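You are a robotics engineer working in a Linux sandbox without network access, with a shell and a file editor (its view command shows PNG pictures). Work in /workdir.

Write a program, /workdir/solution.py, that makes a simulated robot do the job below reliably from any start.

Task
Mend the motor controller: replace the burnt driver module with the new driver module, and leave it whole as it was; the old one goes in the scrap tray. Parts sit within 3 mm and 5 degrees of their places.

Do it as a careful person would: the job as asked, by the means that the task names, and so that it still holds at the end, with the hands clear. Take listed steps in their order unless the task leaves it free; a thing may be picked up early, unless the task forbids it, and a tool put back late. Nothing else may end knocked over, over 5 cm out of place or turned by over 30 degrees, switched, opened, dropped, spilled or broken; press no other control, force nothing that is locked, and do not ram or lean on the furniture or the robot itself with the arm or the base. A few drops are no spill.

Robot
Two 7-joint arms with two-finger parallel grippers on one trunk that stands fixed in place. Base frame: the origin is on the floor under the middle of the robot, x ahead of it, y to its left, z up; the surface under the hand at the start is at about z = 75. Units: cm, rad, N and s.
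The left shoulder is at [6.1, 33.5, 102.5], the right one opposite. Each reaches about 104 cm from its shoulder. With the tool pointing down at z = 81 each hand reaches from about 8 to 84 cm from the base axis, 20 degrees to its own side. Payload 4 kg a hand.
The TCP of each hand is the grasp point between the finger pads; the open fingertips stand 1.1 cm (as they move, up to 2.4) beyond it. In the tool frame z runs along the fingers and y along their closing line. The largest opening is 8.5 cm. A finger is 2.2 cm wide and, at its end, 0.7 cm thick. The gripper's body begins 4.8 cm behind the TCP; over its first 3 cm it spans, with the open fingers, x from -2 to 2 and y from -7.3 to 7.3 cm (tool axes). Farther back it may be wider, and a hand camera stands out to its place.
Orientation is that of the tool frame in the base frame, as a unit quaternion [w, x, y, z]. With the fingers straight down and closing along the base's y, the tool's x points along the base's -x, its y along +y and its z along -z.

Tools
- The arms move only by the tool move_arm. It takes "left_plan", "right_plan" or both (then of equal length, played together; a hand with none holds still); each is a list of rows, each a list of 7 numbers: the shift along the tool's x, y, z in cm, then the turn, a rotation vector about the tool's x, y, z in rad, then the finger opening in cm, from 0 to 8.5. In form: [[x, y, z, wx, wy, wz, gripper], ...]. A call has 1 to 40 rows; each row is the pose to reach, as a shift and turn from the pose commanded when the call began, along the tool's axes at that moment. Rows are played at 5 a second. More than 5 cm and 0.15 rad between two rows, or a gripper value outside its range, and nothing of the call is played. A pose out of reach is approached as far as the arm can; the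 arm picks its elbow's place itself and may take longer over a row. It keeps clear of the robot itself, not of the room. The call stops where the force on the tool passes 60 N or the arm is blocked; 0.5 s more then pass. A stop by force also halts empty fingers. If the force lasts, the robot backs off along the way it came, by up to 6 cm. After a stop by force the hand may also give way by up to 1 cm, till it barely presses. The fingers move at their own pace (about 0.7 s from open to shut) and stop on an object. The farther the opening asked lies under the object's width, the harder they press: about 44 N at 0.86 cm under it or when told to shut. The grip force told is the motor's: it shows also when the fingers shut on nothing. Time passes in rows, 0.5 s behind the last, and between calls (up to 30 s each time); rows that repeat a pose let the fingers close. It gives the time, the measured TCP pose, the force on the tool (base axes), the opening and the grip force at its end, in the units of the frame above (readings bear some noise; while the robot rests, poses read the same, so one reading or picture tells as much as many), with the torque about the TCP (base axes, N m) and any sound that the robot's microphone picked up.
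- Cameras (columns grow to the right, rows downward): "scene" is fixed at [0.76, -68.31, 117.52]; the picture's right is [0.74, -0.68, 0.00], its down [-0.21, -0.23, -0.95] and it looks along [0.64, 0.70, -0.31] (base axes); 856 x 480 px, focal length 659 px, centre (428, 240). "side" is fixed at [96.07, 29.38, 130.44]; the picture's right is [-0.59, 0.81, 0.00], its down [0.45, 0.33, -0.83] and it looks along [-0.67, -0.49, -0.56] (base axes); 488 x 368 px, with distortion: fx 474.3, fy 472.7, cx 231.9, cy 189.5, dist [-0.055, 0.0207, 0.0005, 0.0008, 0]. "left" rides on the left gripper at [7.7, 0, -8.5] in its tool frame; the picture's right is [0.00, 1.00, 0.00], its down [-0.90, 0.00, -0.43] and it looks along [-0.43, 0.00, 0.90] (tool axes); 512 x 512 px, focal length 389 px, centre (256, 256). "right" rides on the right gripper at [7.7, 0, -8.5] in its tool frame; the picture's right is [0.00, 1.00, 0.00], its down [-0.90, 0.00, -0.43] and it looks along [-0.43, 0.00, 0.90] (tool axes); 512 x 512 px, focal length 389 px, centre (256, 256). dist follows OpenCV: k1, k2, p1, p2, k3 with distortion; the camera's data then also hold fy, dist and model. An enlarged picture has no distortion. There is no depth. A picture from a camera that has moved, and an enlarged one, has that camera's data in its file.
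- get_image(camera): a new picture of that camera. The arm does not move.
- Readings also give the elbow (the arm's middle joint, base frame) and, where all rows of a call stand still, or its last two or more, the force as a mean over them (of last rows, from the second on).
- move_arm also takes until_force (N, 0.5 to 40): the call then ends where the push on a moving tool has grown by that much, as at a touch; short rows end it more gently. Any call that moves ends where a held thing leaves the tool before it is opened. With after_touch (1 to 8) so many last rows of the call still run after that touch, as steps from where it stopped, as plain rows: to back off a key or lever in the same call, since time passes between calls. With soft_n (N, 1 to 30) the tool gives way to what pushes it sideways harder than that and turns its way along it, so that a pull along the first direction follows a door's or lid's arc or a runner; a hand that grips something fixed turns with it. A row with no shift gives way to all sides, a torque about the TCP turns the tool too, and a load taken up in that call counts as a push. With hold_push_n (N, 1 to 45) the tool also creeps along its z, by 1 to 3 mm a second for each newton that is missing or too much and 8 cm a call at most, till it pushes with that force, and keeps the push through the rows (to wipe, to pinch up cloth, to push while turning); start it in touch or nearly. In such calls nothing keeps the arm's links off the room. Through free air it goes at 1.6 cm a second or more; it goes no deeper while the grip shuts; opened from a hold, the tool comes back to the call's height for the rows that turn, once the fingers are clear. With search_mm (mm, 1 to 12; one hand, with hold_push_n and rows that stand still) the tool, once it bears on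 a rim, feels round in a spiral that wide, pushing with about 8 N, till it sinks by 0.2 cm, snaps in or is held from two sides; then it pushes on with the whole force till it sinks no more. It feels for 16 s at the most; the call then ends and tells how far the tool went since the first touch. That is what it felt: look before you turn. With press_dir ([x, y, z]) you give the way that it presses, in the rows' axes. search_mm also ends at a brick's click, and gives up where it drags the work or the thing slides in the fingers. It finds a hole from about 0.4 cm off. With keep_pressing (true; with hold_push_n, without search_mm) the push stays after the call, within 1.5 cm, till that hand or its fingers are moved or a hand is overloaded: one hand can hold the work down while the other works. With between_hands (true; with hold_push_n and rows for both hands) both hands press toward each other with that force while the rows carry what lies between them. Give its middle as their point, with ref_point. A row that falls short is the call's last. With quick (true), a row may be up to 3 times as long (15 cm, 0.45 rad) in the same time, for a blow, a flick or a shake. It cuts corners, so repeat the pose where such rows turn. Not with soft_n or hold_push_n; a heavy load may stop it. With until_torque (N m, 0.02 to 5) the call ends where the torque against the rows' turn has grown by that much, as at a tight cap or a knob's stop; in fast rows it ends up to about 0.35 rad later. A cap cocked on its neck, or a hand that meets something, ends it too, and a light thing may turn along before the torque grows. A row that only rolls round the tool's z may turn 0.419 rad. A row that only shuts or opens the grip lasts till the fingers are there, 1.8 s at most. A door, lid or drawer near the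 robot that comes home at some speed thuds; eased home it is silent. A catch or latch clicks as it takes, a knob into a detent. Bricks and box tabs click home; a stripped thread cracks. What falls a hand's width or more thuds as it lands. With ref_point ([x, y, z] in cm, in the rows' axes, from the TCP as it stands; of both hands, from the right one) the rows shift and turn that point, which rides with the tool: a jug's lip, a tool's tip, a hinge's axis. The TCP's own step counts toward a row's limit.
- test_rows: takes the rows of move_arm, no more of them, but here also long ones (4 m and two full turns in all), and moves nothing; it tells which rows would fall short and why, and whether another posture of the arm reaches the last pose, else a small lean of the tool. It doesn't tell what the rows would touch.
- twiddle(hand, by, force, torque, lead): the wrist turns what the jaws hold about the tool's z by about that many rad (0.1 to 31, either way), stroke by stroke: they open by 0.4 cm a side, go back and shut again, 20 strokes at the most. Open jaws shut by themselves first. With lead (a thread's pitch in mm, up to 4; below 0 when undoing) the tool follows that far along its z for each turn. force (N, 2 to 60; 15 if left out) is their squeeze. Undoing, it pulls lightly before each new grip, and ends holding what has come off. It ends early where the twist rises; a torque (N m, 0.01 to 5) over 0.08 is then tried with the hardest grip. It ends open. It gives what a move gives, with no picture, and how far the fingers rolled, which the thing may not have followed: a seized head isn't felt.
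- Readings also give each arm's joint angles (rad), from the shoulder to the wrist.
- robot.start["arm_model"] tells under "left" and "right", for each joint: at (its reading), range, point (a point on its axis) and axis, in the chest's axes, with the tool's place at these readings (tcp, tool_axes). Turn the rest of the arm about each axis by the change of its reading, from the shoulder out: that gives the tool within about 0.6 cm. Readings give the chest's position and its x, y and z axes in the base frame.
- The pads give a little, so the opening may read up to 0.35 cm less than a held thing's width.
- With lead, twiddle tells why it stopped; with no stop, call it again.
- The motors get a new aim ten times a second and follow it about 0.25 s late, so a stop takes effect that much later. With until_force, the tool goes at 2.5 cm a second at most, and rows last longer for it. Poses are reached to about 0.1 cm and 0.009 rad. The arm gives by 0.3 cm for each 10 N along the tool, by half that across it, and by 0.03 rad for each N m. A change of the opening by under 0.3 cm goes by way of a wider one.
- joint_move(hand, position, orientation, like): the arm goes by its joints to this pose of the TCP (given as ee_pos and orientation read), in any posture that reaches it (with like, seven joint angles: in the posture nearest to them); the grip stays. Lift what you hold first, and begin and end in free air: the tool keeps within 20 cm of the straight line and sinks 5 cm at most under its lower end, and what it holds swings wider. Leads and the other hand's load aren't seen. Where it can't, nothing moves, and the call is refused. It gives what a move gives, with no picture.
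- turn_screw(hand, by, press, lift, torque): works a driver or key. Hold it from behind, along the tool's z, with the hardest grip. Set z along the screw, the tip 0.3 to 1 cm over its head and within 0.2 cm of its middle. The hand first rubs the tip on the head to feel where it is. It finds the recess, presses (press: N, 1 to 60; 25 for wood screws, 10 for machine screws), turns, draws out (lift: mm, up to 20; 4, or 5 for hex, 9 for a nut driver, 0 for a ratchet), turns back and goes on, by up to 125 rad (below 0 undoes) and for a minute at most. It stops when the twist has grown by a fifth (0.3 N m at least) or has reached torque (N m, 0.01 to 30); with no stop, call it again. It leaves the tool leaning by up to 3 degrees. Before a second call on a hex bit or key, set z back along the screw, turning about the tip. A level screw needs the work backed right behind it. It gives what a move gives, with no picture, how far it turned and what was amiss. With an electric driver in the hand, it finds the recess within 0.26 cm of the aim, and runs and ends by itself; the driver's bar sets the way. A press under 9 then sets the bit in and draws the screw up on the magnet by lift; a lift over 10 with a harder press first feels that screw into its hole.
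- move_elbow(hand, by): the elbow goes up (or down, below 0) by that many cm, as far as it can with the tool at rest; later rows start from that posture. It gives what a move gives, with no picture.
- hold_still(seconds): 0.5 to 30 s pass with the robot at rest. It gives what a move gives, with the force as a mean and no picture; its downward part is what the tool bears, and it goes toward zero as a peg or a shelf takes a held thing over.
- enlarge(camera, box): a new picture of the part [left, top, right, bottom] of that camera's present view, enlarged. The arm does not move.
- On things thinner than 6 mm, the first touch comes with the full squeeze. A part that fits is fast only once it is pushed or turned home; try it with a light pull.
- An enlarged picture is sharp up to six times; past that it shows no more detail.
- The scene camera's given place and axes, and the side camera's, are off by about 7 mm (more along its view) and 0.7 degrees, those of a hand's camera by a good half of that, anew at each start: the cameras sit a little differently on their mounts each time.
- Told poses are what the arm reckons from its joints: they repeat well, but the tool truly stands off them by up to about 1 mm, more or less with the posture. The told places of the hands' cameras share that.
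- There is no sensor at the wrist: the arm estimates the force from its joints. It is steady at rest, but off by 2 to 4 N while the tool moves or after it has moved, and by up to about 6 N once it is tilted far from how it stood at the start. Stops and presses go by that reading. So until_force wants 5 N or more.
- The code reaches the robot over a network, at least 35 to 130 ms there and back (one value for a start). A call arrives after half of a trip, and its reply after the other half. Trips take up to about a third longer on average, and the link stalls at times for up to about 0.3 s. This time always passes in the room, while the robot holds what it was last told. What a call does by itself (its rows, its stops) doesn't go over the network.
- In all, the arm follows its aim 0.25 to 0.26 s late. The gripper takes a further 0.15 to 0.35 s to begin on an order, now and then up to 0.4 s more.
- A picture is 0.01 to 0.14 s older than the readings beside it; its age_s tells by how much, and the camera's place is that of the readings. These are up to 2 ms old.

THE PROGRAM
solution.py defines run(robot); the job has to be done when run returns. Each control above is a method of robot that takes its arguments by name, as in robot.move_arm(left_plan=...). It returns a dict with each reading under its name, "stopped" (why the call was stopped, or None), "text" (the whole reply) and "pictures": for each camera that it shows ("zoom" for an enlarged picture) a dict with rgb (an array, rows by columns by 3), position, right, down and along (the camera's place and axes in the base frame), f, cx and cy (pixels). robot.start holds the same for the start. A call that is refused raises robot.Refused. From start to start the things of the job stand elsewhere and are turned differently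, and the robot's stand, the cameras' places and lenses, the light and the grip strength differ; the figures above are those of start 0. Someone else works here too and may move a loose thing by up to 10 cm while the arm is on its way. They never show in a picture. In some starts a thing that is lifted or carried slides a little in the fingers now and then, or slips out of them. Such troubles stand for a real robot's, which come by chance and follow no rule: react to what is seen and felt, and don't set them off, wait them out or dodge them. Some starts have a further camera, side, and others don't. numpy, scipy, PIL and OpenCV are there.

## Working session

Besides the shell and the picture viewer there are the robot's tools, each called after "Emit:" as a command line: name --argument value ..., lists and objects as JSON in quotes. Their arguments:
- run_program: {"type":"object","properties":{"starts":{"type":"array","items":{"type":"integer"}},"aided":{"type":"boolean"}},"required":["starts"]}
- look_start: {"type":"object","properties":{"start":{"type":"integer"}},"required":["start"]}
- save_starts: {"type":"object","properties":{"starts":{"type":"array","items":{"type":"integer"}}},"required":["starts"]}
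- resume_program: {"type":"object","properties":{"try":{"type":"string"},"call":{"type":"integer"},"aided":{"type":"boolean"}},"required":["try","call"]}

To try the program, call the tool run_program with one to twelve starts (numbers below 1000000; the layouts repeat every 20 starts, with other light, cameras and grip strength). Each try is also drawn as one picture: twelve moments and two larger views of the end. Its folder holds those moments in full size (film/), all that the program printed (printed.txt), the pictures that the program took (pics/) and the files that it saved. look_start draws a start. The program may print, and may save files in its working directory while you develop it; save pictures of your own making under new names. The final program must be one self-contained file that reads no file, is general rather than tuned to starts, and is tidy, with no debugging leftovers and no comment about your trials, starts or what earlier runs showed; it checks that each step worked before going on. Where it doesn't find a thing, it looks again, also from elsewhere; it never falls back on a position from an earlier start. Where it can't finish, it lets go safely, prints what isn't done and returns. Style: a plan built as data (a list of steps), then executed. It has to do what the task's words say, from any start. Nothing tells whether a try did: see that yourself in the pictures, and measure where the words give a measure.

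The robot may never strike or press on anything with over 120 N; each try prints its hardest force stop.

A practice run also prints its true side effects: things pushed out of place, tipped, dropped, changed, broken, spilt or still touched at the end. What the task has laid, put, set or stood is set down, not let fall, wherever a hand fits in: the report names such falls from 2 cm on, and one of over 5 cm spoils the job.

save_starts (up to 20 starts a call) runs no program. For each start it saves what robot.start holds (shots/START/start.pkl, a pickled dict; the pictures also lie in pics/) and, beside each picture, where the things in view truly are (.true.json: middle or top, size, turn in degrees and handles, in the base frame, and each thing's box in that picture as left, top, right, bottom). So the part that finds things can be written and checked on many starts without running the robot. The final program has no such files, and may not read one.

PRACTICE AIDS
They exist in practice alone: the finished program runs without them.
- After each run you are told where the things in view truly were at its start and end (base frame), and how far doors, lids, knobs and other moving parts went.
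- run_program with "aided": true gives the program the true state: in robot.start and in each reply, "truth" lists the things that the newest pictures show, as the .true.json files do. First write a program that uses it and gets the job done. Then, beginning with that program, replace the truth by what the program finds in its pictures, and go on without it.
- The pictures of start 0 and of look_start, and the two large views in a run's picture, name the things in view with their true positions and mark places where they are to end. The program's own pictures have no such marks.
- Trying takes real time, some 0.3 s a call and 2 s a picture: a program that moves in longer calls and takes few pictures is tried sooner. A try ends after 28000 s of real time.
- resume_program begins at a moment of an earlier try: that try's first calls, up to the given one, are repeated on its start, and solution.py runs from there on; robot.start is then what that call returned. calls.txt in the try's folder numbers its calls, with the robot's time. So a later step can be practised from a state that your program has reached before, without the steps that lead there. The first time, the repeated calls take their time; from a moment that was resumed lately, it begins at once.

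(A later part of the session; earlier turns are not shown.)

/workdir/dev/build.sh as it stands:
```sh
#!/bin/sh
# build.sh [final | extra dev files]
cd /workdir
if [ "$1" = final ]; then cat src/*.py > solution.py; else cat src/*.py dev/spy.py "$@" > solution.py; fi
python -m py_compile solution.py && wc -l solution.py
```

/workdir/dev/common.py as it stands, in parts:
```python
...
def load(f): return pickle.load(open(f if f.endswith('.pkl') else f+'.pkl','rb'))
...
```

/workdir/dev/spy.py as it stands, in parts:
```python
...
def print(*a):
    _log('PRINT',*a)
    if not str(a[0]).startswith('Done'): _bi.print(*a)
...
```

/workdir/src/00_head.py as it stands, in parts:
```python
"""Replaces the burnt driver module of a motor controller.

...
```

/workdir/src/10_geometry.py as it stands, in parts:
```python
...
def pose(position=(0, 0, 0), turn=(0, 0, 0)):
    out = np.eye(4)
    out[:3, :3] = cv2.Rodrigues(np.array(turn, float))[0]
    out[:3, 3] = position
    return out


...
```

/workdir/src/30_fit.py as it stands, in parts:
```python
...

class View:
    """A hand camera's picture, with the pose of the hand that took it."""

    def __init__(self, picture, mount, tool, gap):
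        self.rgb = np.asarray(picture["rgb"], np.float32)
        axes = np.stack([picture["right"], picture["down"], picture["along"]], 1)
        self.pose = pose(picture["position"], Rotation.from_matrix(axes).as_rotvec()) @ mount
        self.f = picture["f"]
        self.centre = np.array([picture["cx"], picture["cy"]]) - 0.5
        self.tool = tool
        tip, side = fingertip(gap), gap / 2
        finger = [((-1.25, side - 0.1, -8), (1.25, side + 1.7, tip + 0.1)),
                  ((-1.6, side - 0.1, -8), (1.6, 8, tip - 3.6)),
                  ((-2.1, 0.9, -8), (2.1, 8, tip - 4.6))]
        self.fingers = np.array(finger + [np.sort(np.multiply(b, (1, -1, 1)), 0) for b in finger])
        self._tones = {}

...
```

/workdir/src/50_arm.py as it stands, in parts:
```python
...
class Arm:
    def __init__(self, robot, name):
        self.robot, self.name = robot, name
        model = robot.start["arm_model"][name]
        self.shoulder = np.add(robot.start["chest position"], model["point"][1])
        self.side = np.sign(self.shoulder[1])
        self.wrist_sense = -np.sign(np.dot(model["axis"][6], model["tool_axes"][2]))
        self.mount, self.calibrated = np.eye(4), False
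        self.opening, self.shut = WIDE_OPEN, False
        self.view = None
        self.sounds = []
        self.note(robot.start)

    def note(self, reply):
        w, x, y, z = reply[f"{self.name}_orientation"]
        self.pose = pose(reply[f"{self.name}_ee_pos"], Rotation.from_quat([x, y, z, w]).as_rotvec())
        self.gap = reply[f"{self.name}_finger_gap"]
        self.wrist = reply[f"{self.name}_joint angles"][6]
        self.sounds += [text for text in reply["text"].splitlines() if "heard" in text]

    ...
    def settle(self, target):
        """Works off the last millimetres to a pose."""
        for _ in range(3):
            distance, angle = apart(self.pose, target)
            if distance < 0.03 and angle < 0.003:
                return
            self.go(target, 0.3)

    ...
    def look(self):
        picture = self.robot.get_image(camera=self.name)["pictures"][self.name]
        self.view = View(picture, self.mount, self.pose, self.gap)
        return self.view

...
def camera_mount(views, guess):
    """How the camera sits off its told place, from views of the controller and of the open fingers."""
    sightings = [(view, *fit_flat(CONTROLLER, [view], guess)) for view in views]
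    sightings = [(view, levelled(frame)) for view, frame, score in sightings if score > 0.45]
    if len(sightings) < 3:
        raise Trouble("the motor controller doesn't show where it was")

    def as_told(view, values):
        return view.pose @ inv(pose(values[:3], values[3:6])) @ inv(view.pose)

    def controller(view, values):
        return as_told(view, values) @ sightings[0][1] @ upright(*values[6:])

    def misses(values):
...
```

```bash
cd /workdir; grep -v '^   #' runs/010_start9/log.txt | grep -v '^        \*' | sed 's/motor controller/CTRL/; s/ driver module//; s/  */ /g' | cut -c1-170
```

```text
CALIBRATE
 cand CTRL v003 [('[61.28 -1.85 74.74 y-89.8 t0.0]', 1.13)]
 fit_flat CTRL ['v005'] score 0.97 [61.31 -1.95 74.75 y-89.8 t0.1] moved 0.11 0.002 err [-0.19 -0.45 -0.25] y0.2 (t0)
 fit_flat CTRL ['v008'] score 0.96 [61.46 -1.12 74.74 y-89.7 t0.0] moved 0.75 0.001 err [-0.04 0.39 -0.26] y0.3 (t0)
 fit_flat CTRL ['v010'] score 0.90 [61.07 -1.43 74.75 y-89.8 t0.1] moved 0.46 0.002 err [-0.43 0.06 -0.25] y0.2 (t0)
 fit_flat CTRL ['v012'] score 0.97 [61.06 -1.49 74.71 y-89.8 t0.1] moved 0.42 0.002 err [-0.44 0.01 -0.29] y0.2 (t0)
 mount [ 0.54 0.15 -0.17] [ 0. -0.28 0.32] err [ 0.01 -0.06 -0.05] y-0.2 (t0)
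 cand scrap tray v003 [('[57.88 17.32 74.96 y20.4 t0.1]', 1.43)]
 cand new v003 [('[59.22 -17.03 74.95 y67.4 t0.0]', 1.12)]
ADVANCE clear guard aside on the bench
 fit_flat CTRL ['v018'] score 0.91 [61.53 -1.54 74.96 y-90.1 t0.1] moved 0.03 0.002 err [ 0.03 -0.04 -0.04] y-0.1 (t0)
 fit in locate clear guard score 0.75 moved 0.02 0.001
CHOOSE_GRASP clear guard aside on the bench
 grasp right 5.6 True [-0.00 0.00 3.68 y180.0 t180.0]
 fit_flat CTRL ['v020'] score 0.92 [61.49 -1.57 74.98 y-90.2 t0.1] moved 0.05 0.002 err [-0.01 -0.07 -0.02] y-0.2 (t0)
 >> heard: pop
PUT_ON_BENCH
 fit_held clear guard v028 score 0.70 [51.41 -25.11 81.55 y-90.4 t0.0] moved 0.11 0.003 err [ 0.01 -0.01 -0.1 ] y-0.4 (t0)
 fit_held clear guard v030 score 0.68 [51.52 -25.09 76.44 y-90.2 t0.0] moved 0.02 0.003 err [ 0.02 -0.09 -0.01] y-0.2 (t0)
ADVANCE clear guard aside on the bench
 fit_flat clear guard ['v035', 'v036'] score 0.75 [51.49 -25.08 74.93 y-90.2 t0.1] moved 0.03 0.002 err [-0.01 0.02 -0.02] y-0.2 (t0)
PRINT Done: the clear guard aside on the bench.
ADVANCE heat sink aside on the bench
 fit_flat CTRL ['v038'] score 0.91 [61.51 -1.55 74.95 y-90.1 t0.1] moved 0.04 0.002 err [ 0.01 -0.06 -0.05] y-0.1 (t0)
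 fit in locate heat sink score 0.90 moved 0.02 0.002
CHOOSE_GRASP heat sink aside on the bench
 grasp right 3.2 True [-0.00 0.00 3.04 y180.0 t180.0]
 fit_flat CTRL ['v040'] score 0.96 [61.48 -1.58 74.97 y-90.2 t0.1] moved 0.05 0.002 err [-0.02 -0.08 -0.03] y-0.2 (t0)
PUT_ON_BENCH
 fit_held heat sink v045 score 0.95 [50.48 -13.09 81.57 y-90.4 t0.4] moved 0.06 0.007 err [-0.02 0. 0.02] y-0.4 (t0)
 fit_held heat sink v047 score 0.91 [50.55 -13.10 76.48 y-89.8 t0.2] moved 0.03 0.003 err [-0.05 -0.1 0.03] y-0.8 (t0)
ADVANCE heat sink aside on the bench
 fit_flat heat sink ['v052', 'v053'] score 0.94 [50.60 -13.11 74.95 y-89.6 t0.1] moved 0.13 0.010 err [ 0. -0.01 0. ] y-0.6 (t0)
 stands_out 1.00
PRINT Done: the heat sink aside on the bench.
ADVANCE burnt into the scrap tray
 fit_flat CTRL ['v055'] score 0.90 [61.49 -1.58 74.92 y-90.1 t0.1] moved 0.05 0.002 err [-0.01 -0.08 -0.08] y-0.1 (t0)
 fit in locate burnt score 0.91 moved 0.02 0.004
CHOOSE_GRASP burnt into the scrap tray
 grasp left 3 True [-0.00 0.00 3.06 y-180.0 t180.0]
CALIBRATE
 cand CTRL v059 [('[62.08 -1.23 74.46 y-89.7 t0.1]', 1.35)]
 fit_flat CTRL ['v061'] score 0.98 [62.09 -1.28 74.48 y-89.7 t0.2] moved 0.06 0.003 err [ 0.59 0.22 -0.52] y0.3 (t0)
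 fit_flat CTRL ['v064'] score 0.96 [60.86 -1.38 74.44 y-89.7 t0.1] moved 1.23 0.002 err [-0.63 0.12 -0.56] y0.3 (t0)
 fit_flat CTRL ['v066'] score 0.94 [61.47 -1.11 74.28 y-89.7 t0.1] moved 0.65 0.001 err [-0.03 0.38 -0.72] y0.3 (t0)
 fit_flat CTRL ['v068'] score 0.92 [61.45 -0.87 74.47 y-89.7 t0.1] moved 0.73 0.002 err [-0.05 0.63 -0.53] y0.3 (t0)
 mount [-0.03 -0.26 -0.81] [ 0.13 -0.02 0.15] err [-0.01 -0. 0.07] y0.1 (t0)
 fit_flat CTRL ['v072'] score 0.95 [61.48 -1.50 75.07 y-89.8 t0.1] moved 0.01 0.002 err [-0.02 0. 0.07] y0.2 (t0)
 >> heard: pop
PUT_IN_TRAY
 fit_held burnt v080 score 0.97 [57.82 17.45 81.72 y-90.1 t0.1] moved 0.10 0.003 err [-0.08 0.05 0.12] y-0.1 (t0)
 fit_flat scrap tray ['v080'] score 0.97 [58.34 17.71 74.94 y20.4 t0.0] moved 0.60 0.001 err [ 0.04 0.01 -0.06] y0.4 (t0)
 fit_held burnt v082 score 0.96 [58.38 17.58 77.25 y-90.0 t1.1] moved 0.08 0.019 err [-0.02 0. 0.05] y0.0 (t0)
 fit_flat scrap tray ['v082'] score 0.86 [58.37 17.69 74.93 y20.4 t0.1] moved 0.04 0.001 err [ 0.07 -0.01 -0.07] y0.4 (t0)
ADVANCE burnt into the scrap tray
 fit_flat burnt ['v092', 'v093'] score 0.98 [58.41 17.70 75.36 y-89.9 t0.2] moved 0.05 0.004 err [ 0.01 0. -0.04] y0.1 (t0)
 stands_out 0.56
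PRINT Done: the burnt into the scrap tray.
ADVANCE new onto its seat
 fit_flat new ['v095', 'v096'] score 0.44 [59.43 -16.68 74.95 y75.1 t0.0] moved 0.40 0.134 err [-0.17 0.02 -0.35] y0.1 (t34)
 fit_tumbled new ['v095', 'v096'] score 0.94 [60.12 -16.80 75.38 y75.0 t33.0] moved 1.02 0.589 err [ 0.05 0.02 -0.06] y-0.0 (t34)
 fit_tumbled new ['v095', 'v096', 'v098', 'v099'] score 0.90 [60.12 -16.84 75.55 y75.0 t33.4] moved 1.09 0.597 err [ 0.04 -0.02 0.1 ] y-0.0 (t34)
 stands_out 1.00
CHOOSE_GRASP new onto its seat
 grasp left 4 False [0.00 0.00 2.95 y-90.0 t180.0]
 fit in follow new score 0.99 moved 0.07 0.024
PUT_ON_BENCH
 fit_held new v111 score 0.94 [50.02 -2.86 82.08 y75.2 t0.1] moved 0.04 0.014 err [ 0.02 0.04 -0.02] y0.2 (t1)
 fit_held new v113 score 0.77 [50.00 -3.04 76.55 y74.6 t0.2] moved 0.01 0.002 err [-0. 0.06 0.05] y0.6 (t1)
ADVANCE new onto its seat
 fit_flat new ['v119', 'v120'] score 0.87 [50.03 -3.12 75.07 y74.9 t0.1] moved 0.13 0.005 err [ 0.03 -0.02 0.07] y0.9 (t0)
 stands_out 1.00
CHOOSE_GRASP new onto its seat
 grasp left 3 True [0.00 0.00 3.06 y-0.0 t180.0]
 fit_flat new ['v124'] score 0.86 [49.96 -3.00 75.07 y74.7 t0.1] moved 0.14 0.004 err [-0.04 0.1 0.07] y0.7 (t0)
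PUT_ON_SEAT
 fit_held new v133 score 0.96 [61.52 -1.32 81.79 y-89.1 t0.9] moved 0.20 0.022 err [ 0.02 0.06 -0.01] y0.9 (t1)
 fit_flat CTRL ['v133'] score 1.00 [61.32 -1.39 75.05 y-89.8 t0.0] moved 0.19 0.000 err [0.02 0.01 0.05] y0.2 (t0)
 fit_held new v135 score 0.98 [61.34 -1.43 78.94 y-90.0 t0.3] moved 0.01 0.001 err [0.04 0.07 0.04] y1.0 (t1)
 fit_flat CTRL ['v135'] score 0.99 [61.33 -1.40 75.08 y-89.8 t0.1] moved 0.03 0.001 err [ 0.03 -0. 0.08] y0.2 (t0)
 fit_held new v140 score 0.95 [61.31 -1.44 77.30 y-90.0 t0.3] moved 0.01 0.000 err [ 0.01 0.06 -0. ] y1.0 (t1)
 >> the left tool went since the first touch: [0.02, 0.03, -0.39]
 >> heard: snap
ADVANCE new onto its seat
 fit_flat CTRL ['v145'] score 0.96 [61.31 -1.38 75.04 y-89.8 t0.1] moved 0.05 0.001 err [0.01 0.02 0.04] y0.2 (t0)
 fit in locate new score 0.91 moved 0.03 0.008
PRINT Done: the new onto its seat.
ADVANCE heat sink onto its seat
 fit_flat heat sink ['v147', 'v148'] score 0.94 [50.62 -12.98 74.99 y-89.3 t0.1] moved 0.13 0.006 err [0.02 0.12 0.04] y-0.3 (t0)
 stands_out 0.99
CHOOSE_GRASP heat sink onto its seat
 grasp left 3.2 True [0.00 0.00 3.04 y-0.0 t180.0]
 fit_flat heat sink ['v150'] score 0.85 [50.59 -13.01 75.02 y-88.9 t0.0] moved 0.04 0.007 err [-0.01 0.09 0.07] y0.1 (t0)
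PUT_ON_SEAT
 fit_held heat sink v158 score 0.94 [61.35 -1.34 81.93 y-89.8 t0.8] moved 0.18 0.012 err [0.05 0.04 0.18] y0.2 (t1)
 fit_flat CTRL ['v158'] score 1.00 [61.32 -1.40 75.06 y-89.8 t0.0] moved 0.04 0.000 err [ 0.02 -0. 0.06] y0.2 (t0)
 fit_held heat sink v160 score 0.94 [61.31 -1.42 81.53 y-89.8 t0.2] moved 0.01 0.000 err [ 0.02 -0.02 0.18] y0.2 (t0)
 fit_flat CTRL ['v160'] score 1.00 [61.31 -1.39 75.06 y-89.8 t0.0] moved 0.02 0.001 err [0.01 0.01 0.06] y0.2 (t0)
ADVANCE heat sink onto its seat
 fit_flat CTRL ['v168'] score 0.96 [61.33 -1.39 75.06 y-89.8 t0.1] moved 0.01 0.002 err [0.03 0.01 0.06] y0.2 (t0)
 fit in locate heat sink score 0.90 moved 0.04 0.002
PRINT Done: the heat sink onto its seat.
ADVANCE clear guard onto its seat
 fit_flat clear guard ['v172', 'v173'] score 0.79 [51.50 -25.10 74.92 y-90.2 t0.1] moved 0.03 0.002 err [-0. -0.01 -0.03] y-0.2 (t0)
CHOOSE_GRASP clear guard onto its seat
 grasp right 5.6 True [0.00 -0.00 3.68 y-180.0 t180.0]
 fit_flat clear guard ['v175'] score 0.68 [51.47 -25.10 74.95 y-90.3 t0.1] moved 0.04 0.001 err [-0.03 0.01 -0. ] y-0.3 (t0)
PUT_ON_SEAT
 fit_held clear guard v183 score 0.69 [61.23 -1.31 81.72 y-89.1 t0.3] moved 0.07 0.009 err [ 0.01 -0.01 -0.03] y-0.1 (t0)
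 fit_flat CTRL ['v183'] score 0.96 [61.30 -1.46 74.94 y-90.1 t0.1] moved 0.15 0.006 err [ 0. -0.06 -0.06] y-0.1 (t0)
 fit_held clear guard v185 score 0.59 [61.36 -1.45 78.62 y-90.3 t0.2] moved 0.02 0.002 err [-0.04 -0.05 -0.03] y-0.3 (t0)
 fit_flat CTRL ['v185'] score 0.96 [61.31 -1.47 74.95 y-90.2 t0.1] moved 0.02 0.002 err [ 0.01 -0.07 -0.05] y-0.2 (t0)
 >> heard: snap
ADVANCE clear guard onto its seat
 fit_flat CTRL ['v193'] score 0.92 [61.33 -1.45 74.95 y-90.1 t0.1] moved 0.03 0.002 err [ 0.03 -0.05 -0.05] y-0.1 (t0)
 fit in locate clear guard score 0.73 moved 0.02 0.003
PRINT Done: the clear guard onto its seat.
FINISH
```

```bash
cd /workdir; ls runs | tail -3; grep -B4 -A1 '\* motor controller' runs/010_start9/log.txt | sed 's/  */ /g' | cut -c1-230; echo; sed -n '/#10[0-9] /p;/#12[1-9] /p' runs/010_start9/log.txt | sed 's/  */ /g' | cut -c1-200
```

```text
009_start5
009_start9
010_start9
 #76 l 3 [0. 0. 0. 0. 0. 0. 2.] -> [61.47, -1.55, 80.06] F [1.6, -0.9, 1.0] gap 3.0 q7 -2.091 t 128.8 
 #77 l 7 [-0. -0. -1.2 0. -0. -0. 2. ] {'until_force': 30} -> [61.45, -1.6, 81.25] F [0.2, -0.6, 1.2] gap 3.0 q7 -2.091 t 130.9 
 >> heard: pop
 * burnt driver module [61.5, -1.6, 79.0] -90.0 0
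 * motor controller [61.3, -1.4, 77.5] -90.0 0
PUT_IN_TRAY

 #100 l 13 [-0.68 -1.04 0.01 0.22 0.24 -1.38 5.6 ] -> [57.76, -15.54, 87.1] F [0.2, -1.6, 1.1] gap 5.6 q7 0.625 t 178.2 
 #101 l 13 [ 0.79 -0.79 0.26 0.55 0.23 -1.17 5.6 ] -> [58.56, -16.45, 87.13] F [2.7, 1.2, 1.5] gap 5.6 q7 -1.042 t 181.4 
 #102 l 24 [-5.04 0.1 7.6 -0. 0. 0. 5.6 ] {'until_force': 7.0} -> [58.48, -16.49, 77.9] F [1.0, 0.6, 2.6] gap 5.6 q7 -1.157 t 186.8 
 #103 get_image
 #104 l 2 [ 0.01 -0.12 -0.02 -0.02 0.01 -0.01 5.6 ] -> [58.55, -16.36, 77.98] F [1.6, 1.4, 3.2] gap 5.6 q7 -1.173 t 187.9 
 #105 l 2 [-0.07 0.02 0.03 0. 0. 0. 5.6 ] -> [58.53, -16.35, 77.95] F [0.8, 0.3, 2.6] gap 5.6 q7 -1.173 t 188.9 
 #106 l 2 [-0.03 0.02 0.01 0. 0. 0. 5.6 ] -> [58.48, -16.33, 77.84] F [2.0, 1.0, 2.2] gap 5.6 q7 -1.176 t 189.9 
 #107 l 3 [0. 0. 0. 0. 0. 0. 3.] -> [58.49, -16.33, 77.88] F [2.1, 0.8, 2.0] gap 4.01 q7 -1.176 t 191.6 
 #108 l 7 [ 0.67 0. -0.99 0. 0. 0. 3. ] {'until_force': 30} -> [58.44, -16.41, 79.09] F [2.7, 2.4, 2.3] gap 4.01 q7 -1.159 t 193.6 
 #109 l 4 [ 3.36 0.02 -4.94 0. -0. -0. 3. ] -> [58.51, -16.39, 85.05] F [2.5, 0.6, 1.3] gap 4.01 q7 -1.066 t 195.0 
 #121 l 12 [ 0.07 -0.01 0.01 0. -0. -1.5 4.6 ] -> [49.95, -3.05, 87.07] F [-1.1, -1.0, 0.5] gap 4.6 q7 -0.745 t 216.5 
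 #122 l 12 [ 0.02 0.06 0.01 -0. -0. -1.38 4.6 ] -> [50.01, -3.16, 87.05] F [0.5, 0.0, 1.4] gap 4.6 q7 -1.936 t 219.5 
 #123 l 24 [ 0.05 0.04 8.93 -0. 0. -0. 4.6 ] {'until_force': 7.0} -> [49.98, -3.06, 78.1] F [1.4, 0.2, 2.0] gap 4.6 q7 -1.92 t 225.0 
 #124 get_image
 #125 l 2 [ 0.05 -0.04 -0.02 -0.01 0. 0. 4.6 ] -> [49.99, -3.08, 78.14] F [0.2, 0.1, 2.1] gap 4.6 q7 -1.925 t 226.2 
 #126 l 2 [ 0.07 -0.05 0.02 0. -0. 0. 4.6 ] -> [49.98, -2.96, 78.17] F [-0.8, -1.4, 1.5] gap 4.6 q7 -1.911 t 227.2 
 #127 l 2 [-0.04 -0.01 0.05 -0. 0. -0. 4.6 ] -> [50.01, -2.93, 78.07] F [0.3, 1.3, 1.8] gap 4.6 q7 -1.918 t 228.2 
 #128 l 3 [0. 0. 0. 0. 0. 0. 2.] -> [50.02, -2.93, 78.07] F [0.4, 1.7, 1.3] gap 3.0 q7 -1.918 t 230.0 
 #129 l 7 [ 0. 0. -1.2 0. -0. 0. 2. ] {'until_force': 30} -> [49.98, -2.96, 79.3] F [0.3, -0.5, 0.9] gap 3.0 q7 -1.92 t 232.0 
```

```bash
cd /workdir; python - <<'EOF'
s=open('/workdir/src/50_arm.py').read()
s=s.replace('''        self.note(robot.start)

''','''        self.note(robot.start)
        self.lens = inv(self.pose) @ camera_pose(robot.start["pictures"][name])

''')
s=s.replace('''        self.view = View(picture, self.mount''','''        self.pose = camera_pose(picture) @ inv(self.lens)
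        self.view = View(picture, self.mount''')
s=s.replace("distance < 0.03 and angle < 0.003","distance < 0.06 and angle < 0.006")
open('/workdir/src/50_arm.py','w').write(s)
s=open('/workdir/src/30_fit.py').read()
s=s.replace('''        axes = np.stack([picture["right"], picture["down"], picture["along"]], 1)
        self.pose = pose(picture["position"], Rotation.from_matrix(axes).as_rotvec()) @ mount
''','''        self.pose = camera_pose(picture) @ mount
''')
s=s.replace('''class View:''','''def camera_pose(picture):
    axes = np.stack([picture["right"], picture["down"], picture["along"]], 1)
    return pose(picture["position"], Rotation.from_matrix(axes).as_rotvec())


class View:''')
open('/workdir/src/30_fit.py','w').write(s)
EOF
cat > dev/sum.sh <<'EOF'
#!/bin/bash
# sum.sh RUN : troubles per start
for d in /workdir/runs/$1_*; do echo "== ${d##*/} done $(grep -c 'PRINT Done' $d/log.txt) searches $(grep -c search_mm $d/log.txt) tumbled $(grep -c fit_tumbled $d/log.txt) cal $(grep -c '^CALIB' $d/log.txt) minheld $(grep fit_held $d/log.txt | sed 's/.*score //' | cut -c1-4 | sort | head -1)"; grep -n PRINT $d/log.txt | grep -v Done | cut -c1-150 | head -${2:-6}; done
EOF
cat > dev/lg.sh <<'EOF'
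#!/bin/bash
# lg.sh RUNDIR from to
sed -n "$2,$3p" /workdir/runs/$1/log.txt | grep -v -E '#[0-9]+ (get_image|enlarge)' | sed 's/motor controller/CTRL/; s/ driver module//; s/  */ /g; s/until_force/uf/; s/ q7 [-0-9.]*//' | cut -c1-${4:-200}
EOF
chmod +x dev/*.sh; dev/build.sh
```

```text
1332 solution.py
```

Emit:
run_program --starts '[2,3,4,6,7,8]' --aided true

```text
start 2: the program ran to its end; ended at 266 s after 156 calls; force stops 0; side effects: none; picture: runs/011_start2/film.png
truly, at the start (base frame, cm): heat sink middle [61.5, 3.5, 79.7], turned -90.0 degrees; new driver module middle [55.8, -20.7, 75.9], turned 154.0 degrees; clear guard middle [61.5, 3.5, 79.1], turned -90.0 degrees; burnt driver module middle [61.5, 3.5, 77.8], turned -90.0 degrees; scrap top [61.8, 21.0, 75.4], turned -105.0 degrees; scrap tray middle [61.8, 21.0, 76.0], turned -105.0 degrees; module pad middle [62.0, -10.0, 75.3], turned -90.0 degrees; motor controller middle [61.5, 3.5, 77.5], turned -90.0 degrees
truly, at the end (base frame, cm): heat sink middle [61.4, 3.4, 79.7], turned -90.0 degrees; new driver module middle [61.4, 3.5, 77.8], turned -90.0 degrees; clear guard middle [61.4, 3.5, 79.1], turned -90.0 degrees; burnt driver module middle [61.8, 21.3, 76.3], turned -90.0 degrees; scrap top [61.8, 21.0, 75.4], turned -105.0 degrees; scrap tray middle [61.8, 21.0, 76.0], turned -105.0 degrees

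start 3: the program ran to its end; ended at 267 s after 163 calls; force stops 0; side effects: none; picture: runs/011_start3/film.png
truly, at the start (base frame, cm): heat sink middle [56.5, 8.5, 79.7], turned -90.0 degrees; new driver module middle [43.9, 2.3, 75.9], turned -1.0 degrees; clear guard middle [56.5, 8.5, 79.1], turned -90.0 degrees; burnt driver module middle [56.5, 8.5, 77.8], turned -90.0 degrees; scrap top [54.6, 22.9, 75.4], turned -80.0 degrees; module pad middle [57.0, -5.0, 75.3], turned -90.0 degrees; scrap tray middle [54.6, 22.9, 76.0], turned -80.0 degrees; solder wire dispenser middle [68.5, -32.8, 75.8], turned 2.0 degrees; motor controller middle [56.5, 8.5, 77.5], turned -90.0 degrees; magnifying glass middle [77.0, 30.0, 75.9], turned -160.0 degrees; controller board middle [77.0, -20.0, 75.8], turned -83.0 degrees; black needle probe middle [70.9, 63.6, 78.3], turned -90.0 degrees; sensor board middle [77.0, -33.0, 75.6], turned -96.0 degrees; knurled nut middle [77.0, 57.0, 75.7], turned -90.0 degrees; cross screwdriver middle [79.0, -1.5, 76.5], turned -175.0 degrees; antistatic brush middle [87.2, -9.0, 75.6], turned -172.0 degrees
truly, at the end (base frame, cm): heat sink middle [56.4, 8.6, 79.7], turned -90.0 degrees; new driver module middle [56.4, 8.6, 77.8], turned -89.0 degrees; clear guard middle [56.4, 8.5, 79.1], turned -90.0 degrees; burnt driver module middle [54.6, 22.6, 76.3], turned -90.0 degrees; scrap top [54.6, 22.9, 75.4], turned -80.0 degrees; scrap tray middle [54.6, 22.9, 76.0], turned -80.0 degrees; solder wire dispenser middle [68.5, -32.8, 75.8], turned 2.0 degrees

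start 4: the program ran to its end; ended at 259 s after 160 calls; force stops 0; side effects: none; picture: runs/011_start4/film.png
truly, at the start (base frame, cm): heat sink middle [46.5, -1.5, 79.7], turned -90.0 degrees; new driver module middle [33.2, -8.5, 75.9], turned 121.0 degrees; clear guard middle [46.5, -1.5, 79.1], turned -90.0 degrees; burnt driver module middle [46.5, -1.5, 77.8], turned -90.0 degrees; scrap top [38.1, 13.9, 75.4], turned -116.0 degrees; scrap tray middle [38.1, 13.9, 76.0], turned -116.0 degrees; magnifying glass middle [67.0, 20.0, 75.9], turned -160.0 degrees; module pad middle [47.0, -15.0, 75.3], turned -90.0 degrees; motor controller middle [46.5, -1.5, 77.5], turned -90.0 degrees; debug plug middle [61.0, 47.0, 76.2], turned -90.0 degrees; knurled nut middle [67.0, 47.0, 75.7], turned -90.0 degrees; cross screwdriver middle [69.0, -11.5, 76.5], turned -175.0 degrees; controller board middle [67.0, -30.0, 75.8], turned -83.0 degrees; probe holder middle [63.0, 59.0, 76.9], turned -90.0 degrees; nest screw middle [72.0, 53.6, 76.2], turned -90.0 degrees
truly, at the end (base frame, cm): heat sink middle [46.4, -1.6, 79.7], turned -90.0 degrees; new driver module middle [46.4, -1.5, 77.8], turned -90.0 degrees; clear guard middle [46.4, -1.6, 79.1], turned -90.0 degrees; burnt driver module middle [38.3, 14.2, 76.3], turned -90.0 degrees; scrap top [38.1, 14.0, 75.4], turned -116.0 degrees; solder wire dispenser middle [58.5, -42.8, 75.8], turned 2.0 degrees; debug plug middle [61.0, 47.0, 76.2], turned -90.0 degrees; scrap tray middle [38.1, 14.0, 76.0], turned -116.0 degrees; module pad middle [47.0, -15.0, 75.3], turned -90.0 degrees; knurled nut middle [67.0, 47.0, 75.7], turned -90.0 degrees; sensor board middle [67.0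, -43.0, 75.6], turned -96.0 degrees; probe holder middle [63.0, 59.0, 76.9], turned -90.0 degrees; controller board middle [67.0, -30.0, 75.8], turned -83.0 degrees; magnifying glass middle [67.0, 20.0, 75.9], turned -160.0 degrees
Trying again: the heat sink is no longer between the fingers.

start 6: the program ran to its end; ended at 286 s after 169 calls; force stops 0; side effects: none; picture: runs/011_start6/film.png
truly, at the start (base frame, cm): heat sink middle [56.5, -1.5, 79.7], turned -90.0 degrees; new driver module middle [45.0, -13.4, 76.3], turned -58.0 degrees; clear guard middle [56.5, -1.5, 79.1], turned -90.0 degrees; burnt driver module middle [56.5, -1.5, 77.8], turned -90.0 degrees; scrap top [53.1, 15.6, 75.4], turned -85.0 degrees; scrap tray middle [53.1, 15.6, 76.0], turned -85.0 degrees; motor controller middle [56.5, -1.5, 77.5], turned -90.0 degrees; module pad middle [45.2, -10.3, 75.3], turned -93.0 degrees; magnifying glass middle [77.0, 20.0, 75.9], turned -160.0 degrees; solder wire dispenser middle [68.5, -42.8, 75.8], turned 2.0 degrees; debug plug middle [71.0, 47.0, 76.2], turned -90.0 degrees; controller board middle [77.0, -30.0, 75.8], turned -83.0 degrees
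truly, at the end (base frame, cm): heat sink middle [56.5, -1.5, 79.7], turned -90.0 degrees; new driver module middle [56.4, -1.4, 77.8], turned -90.0 degrees; clear guard middle [56.4, -1.5, 79.1], turned -90.0 degrees; burnt driver module middle [53.1, 15.9, 76.3], turned -90.0 degrees; scrap top [53.1, 15.6, 75.4], turned -85.0 degrees; scrap tray middle [53.1, 15.6, 76.0], turned -85.0 degrees; module pad middle [45.2, -10.3, 75.3], turned -93.0 degrees; solder wire dispenser middle [68.5, -42.8, 75.8], turned 2.0 degrees; black needle probe middle [70.9, 53.6, 78.3], turned -90.0 degrees; debug plug middle [71.0, 47.0, 76.2], turned -90.0 degrees

start 7: the program ran to its end; ended at 429 s after 233 calls; force stops 0; side effects: none; picture: runs/011_start7/film.png
truly, at the start (base frame, cm): heat sink middle [51.5, -11.5, 79.7], turned -90.0 degrees; new driver module middle [69.8, -15.2, 75.9], turned -8.0 degrees; clear guard middle [51.5, -11.5, 79.1], turned -90.0 degrees; burnt driver module middle [51.5, -11.5, 77.8], turned -90.0 degrees; scrap top [46.8, 3.5, 75.4], turned -83.0 degrees; module pad middle [52.0, -25.0, 75.3], turned -90.0 degrees; scrap tray middle [46.8, 3.5, 76.0], turned -83.0 degrees; magnifying glass middle [72.0, 10.0, 75.9], turned -160.0 degrees; controller board middle [72.0, -40.0, 75.8], turned -83.0 degrees; solder wire dispenser middle [63.5, -52.8, 75.8], turned 2.0 degrees; motor controller middle [51.5, -11.5, 77.5], turned -90.0 degrees; debug plug middle [66.0, 37.0, 76.2], turned -90.0 degrees; cross screwdriver middle [74.0, -21.5, 76.5], turned -175.0 degrees; black needle probe middle [65.9, 43.6, 78.3], turned -90.0 degrees; sensor board middle [72.0, -53.0, 75.6], turned -96.0 degrees; knurled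 nut middle [72.0, 37.0, 75.7], turned -90.0 degrees
truly, at the end (base frame, cm): heat sink middle [51.4, -11.5, 79.7], turned -90.0 degrees; new driver module middle [51.4, -11.6, 77.8], turned -90.0 degrees; clear guard middle [51.4, -11.6, 79.1], turned -90.0 degrees; burnt driver module middle [46.8, 3.5, 76.3], turned -90.0 degrees; scrap top [46.8, 3.5, 75.4], turned -83.0 degrees; module pad middle [52.0, -25.0, 75.3], turned -90.0 degrees; black needle probe middle [65.9, 43.6, 78.3], turned -90.0 degrees; yellow needle probe middle [65.9, 47.2, 78.3], turned -90.0 degrees; red needle probe middle [65.9, 50.8, 78.3], turned -90.0 degrees; debug plug middle [66.0, 37.0, 76.2], turned -90.0 degrees; white needle probe middle [65.9, 54.4, 78.3], turned -90.0 degrees; green needle probe middle [70.1, 43.6, 78.3], turned -90.0 degrees; solder wire dispenser middle [63.5, -52.8, 75.8], turned 2.0 degrees; yellow needle probe middle [70.1, 47.2, 78.3], turned -90.0 degrees; probe holder middle [68.0, 49.0, 76.9], turned -90.0 degrees; red needle probe middle [70.1, 50.8, 78.3], turned -90.0 degrees
Trying again: the right hand was stopped on its way.
Trying again: the new driver module has slipped from the fingers.

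start 8: the program ran to its end; ended at 239 s after 147 calls; force stops 0; side effects: none; picture: runs/011_start8/film.png
truly, at the start (base frame, cm): heat sink middle [56.5, -11.5, 79.7], turned -90.0 degrees; new driver module middle [65.0, -28.2, 75.9], turned -105.0 degrees; clear guard middle [56.5, -11.5, 79.1], turned -90.0 degrees; burnt driver module middle [56.5, -11.5, 77.8], turned -90.0 degrees; scrap top [50.0, 2.6, 75.4], turned -98.0 degrees; scrap tray middle [50.0, 2.6, 76.0], turned -98.0 degrees; module pad middle [57.0, -25.0, 75.3], turned -90.0 degrees; motor controller middle [56.5, -11.5, 77.5], turned -90.0 degrees; magnifying glass middle [77.0, 10.0, 75.9], turned -160.0 degrees; debug plug middle [71.0, 37.0, 76.2], turned -90.0 degrees; controller board middle [77.0, -40.0, 75.8], turned -83.0 degrees; cross screwdriver middle [79.0, -21.5, 76.5], turned -175.0 degrees; solder wire dispenser middle [68.5, -52.8, 75.8], turned 2.0 degrees; knurled nut middle [77.0, 37.0, 75.7], turned -90.0 degrees
truly, at the end (base frame, cm): heat sink middle [56.5, -11.5, 79.7], turned -90.0 degrees; new driver module middle [56.4, -11.5, 77.8], turned -90.0 degrees; clear guard middle [56.4, -11.5, 79.1], turned -90.0 degrees; burnt driver module middle [49.9, 2.5, 76.3], turned -90.0 degrees; scrap top [50.0, 2.6, 75.4], turned -98.0 degrees; module pad middle [57.0, -25.0, 75.3], turned -90.0 degrees; debug plug middle [71.0, 37.0, 76.2], turned -90.0 degrees; motor controller middle [56.4, -11.5, 77.5], turned -90.0 degrees
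```

```bash
cd /workdir; dev/sum.sh 011
```

```text
== 011_start2 done 6 searches 1 tumbled 0 cal 2 minheld 0.60
== 011_start3 done 6 searches 1 tumbled 0 cal 2 minheld 0.63
== 011_start4 done 6 searches 1 tumbled 2 cal 1 minheld 0.66
208:PRINT Trying again: the heat sink is no longer between the fingers.
== 011_start6 done 6 searches 1 tumbled 2 cal 2 minheld 0.58
== 011_start7 done 6 searches 1 tumbled 8 cal 2 minheld 0.59
4:PRINT Trying again: the right hand was stopped on its way.
176:PRINT Trying again: the new driver module has slipped from the fingers.
== 011_start8 done 6 searches 1 tumbled 0 cal 1 minheld 0.64
```

```bash
cd /workdir; dev/lg.sh 011_start7 1 12 260; grep -m3 -o 'q7 [-0-9.]*' runs/011_start7/log.txt; python -c "
import pickle;S=pickle.load(open('shots/7/start.pkl','rb'));print([ (k,v) for k,v in S.items() if k.startswith('right')])"; echo ...; dev/lg.sh 011_start7 160 275 170
```

```text
 #1 l 10 [13.89 23.7 -1.89 0. -0. -1.1 8.5 ] -> [37.91, 40.05, 105.0] F [1.7, -0.3, -1.0] gap 8.53 t 2.6 
CALIBRATE
 #2 r 12 [-2.42 35.05 -4.68 -0.03 0.18 0.3 8.5 ] -> [53.53, -13.13, 106.21] F [0.7, 1.0, 1.6] gap 8.53 t 4.8 
PRINT Trying again: the right hand was stopped on its way.
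RECOVER
 #3 r 3 [0. 0. 0. 0. 0. 0. 8.5] -> [53.53, -13.16, 106.25] F [0.6, 0.1, 1.0] gap 8.53 t 6.0 
CALIBRATE
 #4 r 17 [ 0.57 4.43 -0.53 0.26 0.02 -2.13 8.5 ] -> [53.83, -8.65, 106.85] F [0.9, 0.2, 1.4] gap 8.53 t 9.9 
 #5 r 17 [-3.89 -1.96 -1.14 0.31 0.02 -2.12 8.5 ] -> [54.23, -4.24, 107.44] F [-0.1, 0.2, 0.4] gap 8.53 t 13.9 
 #6 r 16 [ 3.41 -2.03 0. 0.32 0.02 -1.86 8.5 ] -> [54.47, -0.31, 107.96] F [0.5, 0.2, 1.4] gap 8.53 t 17.6 
 cand CTRL v007 [('[51.58 -11.42 75.12 y-90.3 t0.1]', 1.17)]
q7 2.218
q7 -3.06
q7 -3.06
[('right_ee_pos', [52.02, -35.38, 103.32]), ('right_orientation', [0.0, 0.001, 1.0, 0.0]), ('right_ft_force', [0.0, 0.0, 0.0]), ('right_wrist_torque', [0.0, 0.0, 0.0]), ('right_finger_gap', 8.53), ('right_gripper_force', 0.0), ('right_joint angles', [0.588, 0.508, 1.045, 1.454, -0.44, 1.429, -2.681]), ('right_elbow', [23.92, -22.1, 139.0])]
...
CHOOSE_GRASP new onto its seat
 grasp right 3 True [0.00 0.00 3.06 y-0.0 t180.0]
 #85 r 15 [-0.03 -0.12 0.09 0. 0. 1.72 4.6 ] -> [69.79, -15.13, 86.99] F [0.3, -1.0, 0.6] gap 4.64 t 139.6 
 #86 r 24 [ 0.04 0.04 8.89 0. 0. -0. 4.6 ] {'uf': 7.0} -> [69.78, -15.2, 78.11] F [0.5, -0.4, 0.8] gap 4.64 t 145.0 
 fit_flat new ['v087'] score 0.89 [69.81 -15.21 75.05 y-8.1 t0.1] moved 0.03 0.004 err [ 0.01 -0.01 0.05] y-0.1 (t0)
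 #88 r 3 [0. 0. 0. 0. 0. 0. 2.] -> [69.77, -15.21, 78.13] F [1.2, -1.1, 0.4] gap 2.99 t 146.9 
 #89 r 7 [ 0.01 -0. -1.2 -0. 0. -0. 2. ] {'uf': 30} -> [69.81, -15.19, 79.35] F [0.2, -0.1, 0.9] gap 2.99 t 148.9 
 * new [69.9, -15.2, 77.1] -8.0 0
PUT_ON_SEAT
 #90 r 4 [ 0.03 -0.01 -5.47 -0. 0. -0. 2. ] -> [69.8, -15.16, 84.82] F [0.8, 1.3, -0.2] gap 2.99 t 150.2 
 * new [69.8, -15.2, 82.5] -8.0 0
 #91 r 13 [-18.68 -0.92 -0.04 -0. -0. 1.43 2. ] -> [51.52, -11.61, 84.76] F [0.5, 0.0, 0.2] gap 2.05 t 153.4 
 * new [62.8, 2.2, 76.3] -18.0 173
 * new [63.0, 2.4, 76.1] -21.0 175
PRINT Trying again: the new has slipped from the fingers.
RECOVER
 #93 r 3 [0. 0. 0. 0. 0. 0. 2.] -> [51.52, -11.62, 84.75] F [0.1, 0.4, 1.2] gap 2.05 t 154.2 stopped in row 1 (right hand): the held thing left the tool; the commanded po
 * new [63.1, 2.5, 75.9] -23.0 180
 #94 r 3 [0. 0. 0. 0. 0. 0. 4.6] -> [51.51, -11.62, 84.75] F [0.0, -0.2, 1.1] gap 4.64 t 155.7 
 #95 r 3 [-0.02 0.01 -2.29 0. -0. -0. 4.6 ] -> [51.51, -11.63, 87.06] F [0.5, 0.7, 0.9] gap 4.64 t 156.9 
 #96 r 3 [0. 0. 0. 0. 0. 0. 8.5] -> [51.52, -11.63, 87.06] F [0.1, 1.4, 0.5] gap 8.53 t 158.7 
ADVANCE new onto its seat
 #97 r 13 [-0.02 0.01 0.01 -0.01 0.01 -1.63 8.5 ] -> [51.52, -11.58, 87.02] F [0.3, 1.2, 0.7] gap 8.53 t 161.9 
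 #98 r 13 [-0.01 -0.02 0.01 -0. 0. -1.51 8.5 ] -> [51.49, -11.57, 87.04] F [-0.9, 0.2, 1.6] gap 8.53 t 165.0 
 fit_flat new ['v099', 'v100'] score 0.00 [51.51 -11.80 75.04 y-90.0 t0.0] moved 0.20 0.000 err [-11.59 -14.3 0.04] y-67.0 (t180)
 fit_tumbled new ['v099', 'v100'] score 0.73 [49.78 -12.04 75.30 y175.3 t28.9] moved 1.80 1.649 err [-12.96 -14.29 0.18] y18.3 (t180)
 #101 r 12 [-0.01 -0.03 0.02 -0. 0. -1.37 8.5 ] -> [51.4, -11.55, 86.96] F [0.1, -0.1, 0.5] gap 8.53 t 170.8 
 fit_tumbled new ['v099', 'v100', 'v102', 'v103'] score 0.69 [50.55 -11.21 75.67 y-179.8 t2.7] moved 1.21 1.569 err [-12.54 -13.75 0.67] y23.2 (t180)
 #104 r 8 [ -3.03 0.58 -21.05 -0.01 0.18 0.1 8.5 ] -> [54.47, -11.65, 108.06] F [0.4, -0.7, 1.1] gap 8.53 t 178.6 
 cand new v105 [('[46.70 3.56 75.05 y90.3 t0.0]', 1.34), ('[62.82 2.18 75.04 y156.5 t0.0]', 1.11), ('[42.38 -34.72 75.04 y-179.5 t0.0]', 0.79)]
 #106 r 13 [ 8.04 12.25 22.83 -0.11 -0.15 1.27 8.5 ] -> [46.68, 3.6, 87.07] F [0.8, 1.0, 0.8] gap 8.53 t 182.8 
 fit_flat new ['v107', 'v108'] score 1.00 [46.69 3.26 75.05 y89.8 t0.0] moved 0.30 0.009 err [-16.41 0.76 0.05] y-67.2 (t180)
 stands_out 0.62
 fit_tumbled new ['v107', 'v108'] score 0.98 [46.76 3.47 75.37 y89.6 t2.3] moved 0.34 0.042 err [-16.36 0.94 0.37] y-67.4 (t180)
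 #109 r 12 [-0.05 0. 0.08 -0.01 -0. -1.37 8.5 ] -> [46.64, 3.57, 87.01] F [-0.5, -0.5, -0.6] gap 8.53 t 188.7 
 fit_tumbled new ['v107', 'v108', 'v110', 'v111'] score 0.94 [46.76 3.46 75.42 y89.7 t1.1] moved 0.39 0.021 err [-16.36 0.97 0.42] y-67.3 (t180)
 stands_out 0.64
 #112 r 12 [-16.12 1.78 0.04 0.01 -0. 1.37 8.5 ] -> [62.79, 2.12, 87.02] F [0.4, 0.2, 1.9] gap 8.53 t 196.9 
 fit_flat new ['v113', 'v114'] score 0.62 [63.11 2.57 75.04 y157.1 t0.1] moved 0.48 0.011 err [0.01 0.07 0.04] y0.1 (t180)
 fit_tumbled new ['v113', 'v114'] score 0.92 [63.08 2.41 76.87 y157.0 t179.6] moved 1.86 3.137 err [-0.02 -0.09 0.07] y0.0 (t180)
 #115 r 12 [ 0.09 0.02 -0. -0. -0. -1.37 8.5 ] -> [62.87, 2.23, 87.04] F [0.0, 0.1, 0.5] gap 8.53 t 202.8 
 fit_tumbled new ['v113', 'v114', 'v116', 'v117'] score 0.95 [63.07 2.40 76.85 y157.1 t179.8] moved 1.84 3.139 err [-0.03 -0.1 0.05] y0.1 (t180)
 stands_out 0.36
CHOOSE_GRASP new onto its seat
 grasp right 4 False [0.00 1.78 -0.58 y-90.0 t60.0]
 #118 r 11 [ 0.11 -0.8 0.01 -0.27 0.5 0.9 5.6 ] -> [62.51, 1.44, 87.0] F [-0.4, 0.7, 1.1] gap 5.65 t 211.0 
 #119 r 11 [-0.44 -0.51 -0.27 -0.59 0.46 0.61 5.6 ] -> [62.32, 0.74, 86.98] F [-0.2, 0.4, -0.2] gap 5.65 t 214.1 
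 #120 r 25 [-8.21 0.04 4.88 0. 0. -0. 5.6 ] {'uf': 7.0} -> [62.37, 0.85, 77.38] F [0.2, 0.1, -0.2] gap 5.65 t 219.6 
 fit in follow new score 0.97 moved 0.08 0.007
 #122 r 2 [-0.03 -0.01 -0.07 0. 0. 0. 5.6 ] -> [62.42, 0.72, 77.44] F [0.5, 1.1, -0.9] gap 5.65 t 220.7 
 #123 r 2 [-0.07 -0.09 0. 0. 0. 0. 5.6 ] -> [62.25, 0.81, 77.39] F [0.0, 0.1, -1.4] gap 5.65 t 221.6 
 #124 r 2 [-0.03 0.1 -0.04 -0. 0. -0.01 5.6 ] -> [62.37, 0.72, 77.38] F [-0.9, 0.9, -0.5] gap 5.65 t 222.6 
 #125 r 3 [0. 0. 0. 0. 0. 0. 3.] -> [62.37, 0.73, 77.38] F [-1.0, 0.5, -1.2] gap 4.0 t 224.1 
 #126 r 7 [ 1.04 0. -0.59 -0. -0. 0. 3. ] {'uf': 30} -> [62.32, 0.7, 78.59] F [-0.1, 0.4, -1.3] gap 4.0 t 226.1 
 * new [63.1, 2.4, 77.1] -23.0 180
PUT_ON_BENCH
 #127 r 4 [ 4.81 0.01 -2.73 -0. -0. 0. 3. ] -> [62.35, 0.68, 84.07] F [0.3, 0.3, -1.5] gap 4.0 t 227.5 
 * new [63.1, 2.4, 82.6] -23.0 180
 #128 r 17 [ -5.97 5.21 -10.64 0. -1.58 0. 3. ] -> [62.4, -12.52, 84.18] F [0.1, -0.7, 0.9] gap 4.0 t 231.6 
 * new [61.8, -13.9, 82.2] -23.0 90
 fit_held new v129 score 0.65 [62.21 -13.06 82.30 y-22.9 t90.0] moved 0.09 0.002 err [0.06 0.01 0.1 ] y0.1 (t90)
 #130 r 13 [ 2.79 0.86 3.3 -0. 0. 0. 3. ] {'uf': 7.0} -> [63.49, -12.19, 79.91] F [1.6, -0.7, 0.2] gap 4.0 t 234.9 
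 * new [63.0, -13.5, 78.0] -23.0 90
 fit_held new v131 score 0.71 [63.33 -12.69 78.07 y-22.9 t90.0] moved 0.01 0.001 err [-0.02 -0.02 0.07] y0.1 (t90)
 #132 r 27 [ 1.51 0. 2.62 -0. -0. -0. 3. ] {'uf': 7.0} -> [63.51, -12.22, 78.43] F [0.6, -1.0, 3.0] gap 4.0 t 239.2 stopped in row 18 (right hand): the force on the tool 
 * new [63.0, -13.6, 76.5] -23.0 90
 #133 r 3 [0. 0. 0. 0. 0. 0. 5.6] -> [63.51, -12.22, 78.43] F [0.3, -0.3, 1.8] gap 5.54 t 240.8 
 #134 r 6 [-4.3 0.01 -7.47 0. 0. -0. 5.6 ] -> [63.53, -12.25, 87.06] F [-0.6, -0.2, 0.5] gap 5.54 t 242.6 
 #135 r 3 [0. 0. 0. 0. 0. 0. 8.5] -> [63.53, -12.26, 87.07] F [0.7, -0.9, 1.0] gap 8.53 t 244.3 
ADVANCE new onto its seat
 #136 r 8 [-1.19 -0.03 0.72 -0.1 0.52 -0.39 8.5 ] -> [62.92, -13.49, 87.03] F [0.0, 0.8, 0.7] gap 8.53 t 246.7 
 fit_flat new ['v137', 'v138'] score 0.34 [63.12 -12.97 76.54 y-18.0 t0.0] moved 0.33 0.086 err [0.12 0.63 0.94] y5.0 (t90)
 fit_tumbled new ['v137', 'v138'] score 0.86 [63.28 -12.93 76.31 y158.3 t84.0] moved 0.33 3.099 err [-0.06 -0.16 -0.09] y1.3 (t90)
 #139 r 12 [-0.03 -0.02 -0.02 0. 0.01 -1.37 8.5 ] -> [62.92, -13.51, 87.01] F [0.7, -0.5, 0.6] gap 8.53 t 252.8 
 fit_tumbled new ['v137', 'v138', 'v140', 'v141'] score 0.83 [63.30 -12.74 76.52 y156.8 t89.5] moved 0.05 3.140 err [-0.06 0.04 0.03] y-0.2 (t90)
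 stands_out 1.00
CHOOSE_GRASP new onto its seat
 grasp right 4 False [0.00 1.03 3.15 y90.0 t150.0]
 #142 r 11 [ 0.24 -1.18 0. -0.28 0.49 0.9 5.6 ] -> [62.5, -14.59, 87.08] F [0.3, 0.0, 0.4] gap 5.65 t 261.2 
 #143 r 11 [-0.62 -0.82 -0.4 -0.59 0.45 0.62 5.6 ] -> [61.97, -15.62, 87.07] F [0.3, -1.5, -0.4] gap 5.65 t 264.0 
 #144 r 25 [-8.15 0.1 4.87 -0. 0. -0. 5.6 ] {'uf': 7.0} -> [62.12, -15.62, 77.56] F [0.5, 0.6, -0.8] gap 5.65 t 269.6 
 fit in follow new score 0.82 moved 0.07 0.020
 #146 r 2 [-0.05 -0.08 -0.02 -0.01 0.02 -0.01 5.6 ] -> [62.03, -15.7, 77.53] F [-0.1, -1.1, -0.9] gap 5.65 t 270.6 
 #147 r 2 [-0. -0.01 -0. 0.01 0. 0.01 5.6 ] -> [62.04, -15.71, 77.53] F [-0.1, -0.7, -1.0] gap 5.65 t 271.6 
 #148 r 3 [0. 0. 0. 0. 0. 0. 3.] -> [62.04, -15.71, 77.53] F [-0.5, 1.6, -0.5] gap 4.0 t 273.3 
 #149 r 7 [ 1.05 0.01 -0.59 0. 0. 0. 3. ] {'uf': 30} -> [62.08, -15.64, 78.68] F [-0.8, -0.4, -0.3] gap 4.0 t 275.3 
 * new [63.0, -13.5, 77.7] -23.0 90
PUT_ON_BENCH
 #150 r 4 [ 4.88 0.07 -2.74 0. -0. -0. 3. ] -> [62.03, -15.68, 84.36] F [-1.2, -0.5, -1.2] gap 4.0 t 276.7 
 * new [63.0, -13.5, 83.4] -23.0 90
 #151 r 17 [ 1.27 -0.63 2.45 0. -1.59 0. 3. ] -> [62.56, -12.9, 84.22] F [0.6, -1.1, 1.7] gap 4.0 t 280.7 
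 * new [62.2, -13.8, 81.9] -24.0 1
```

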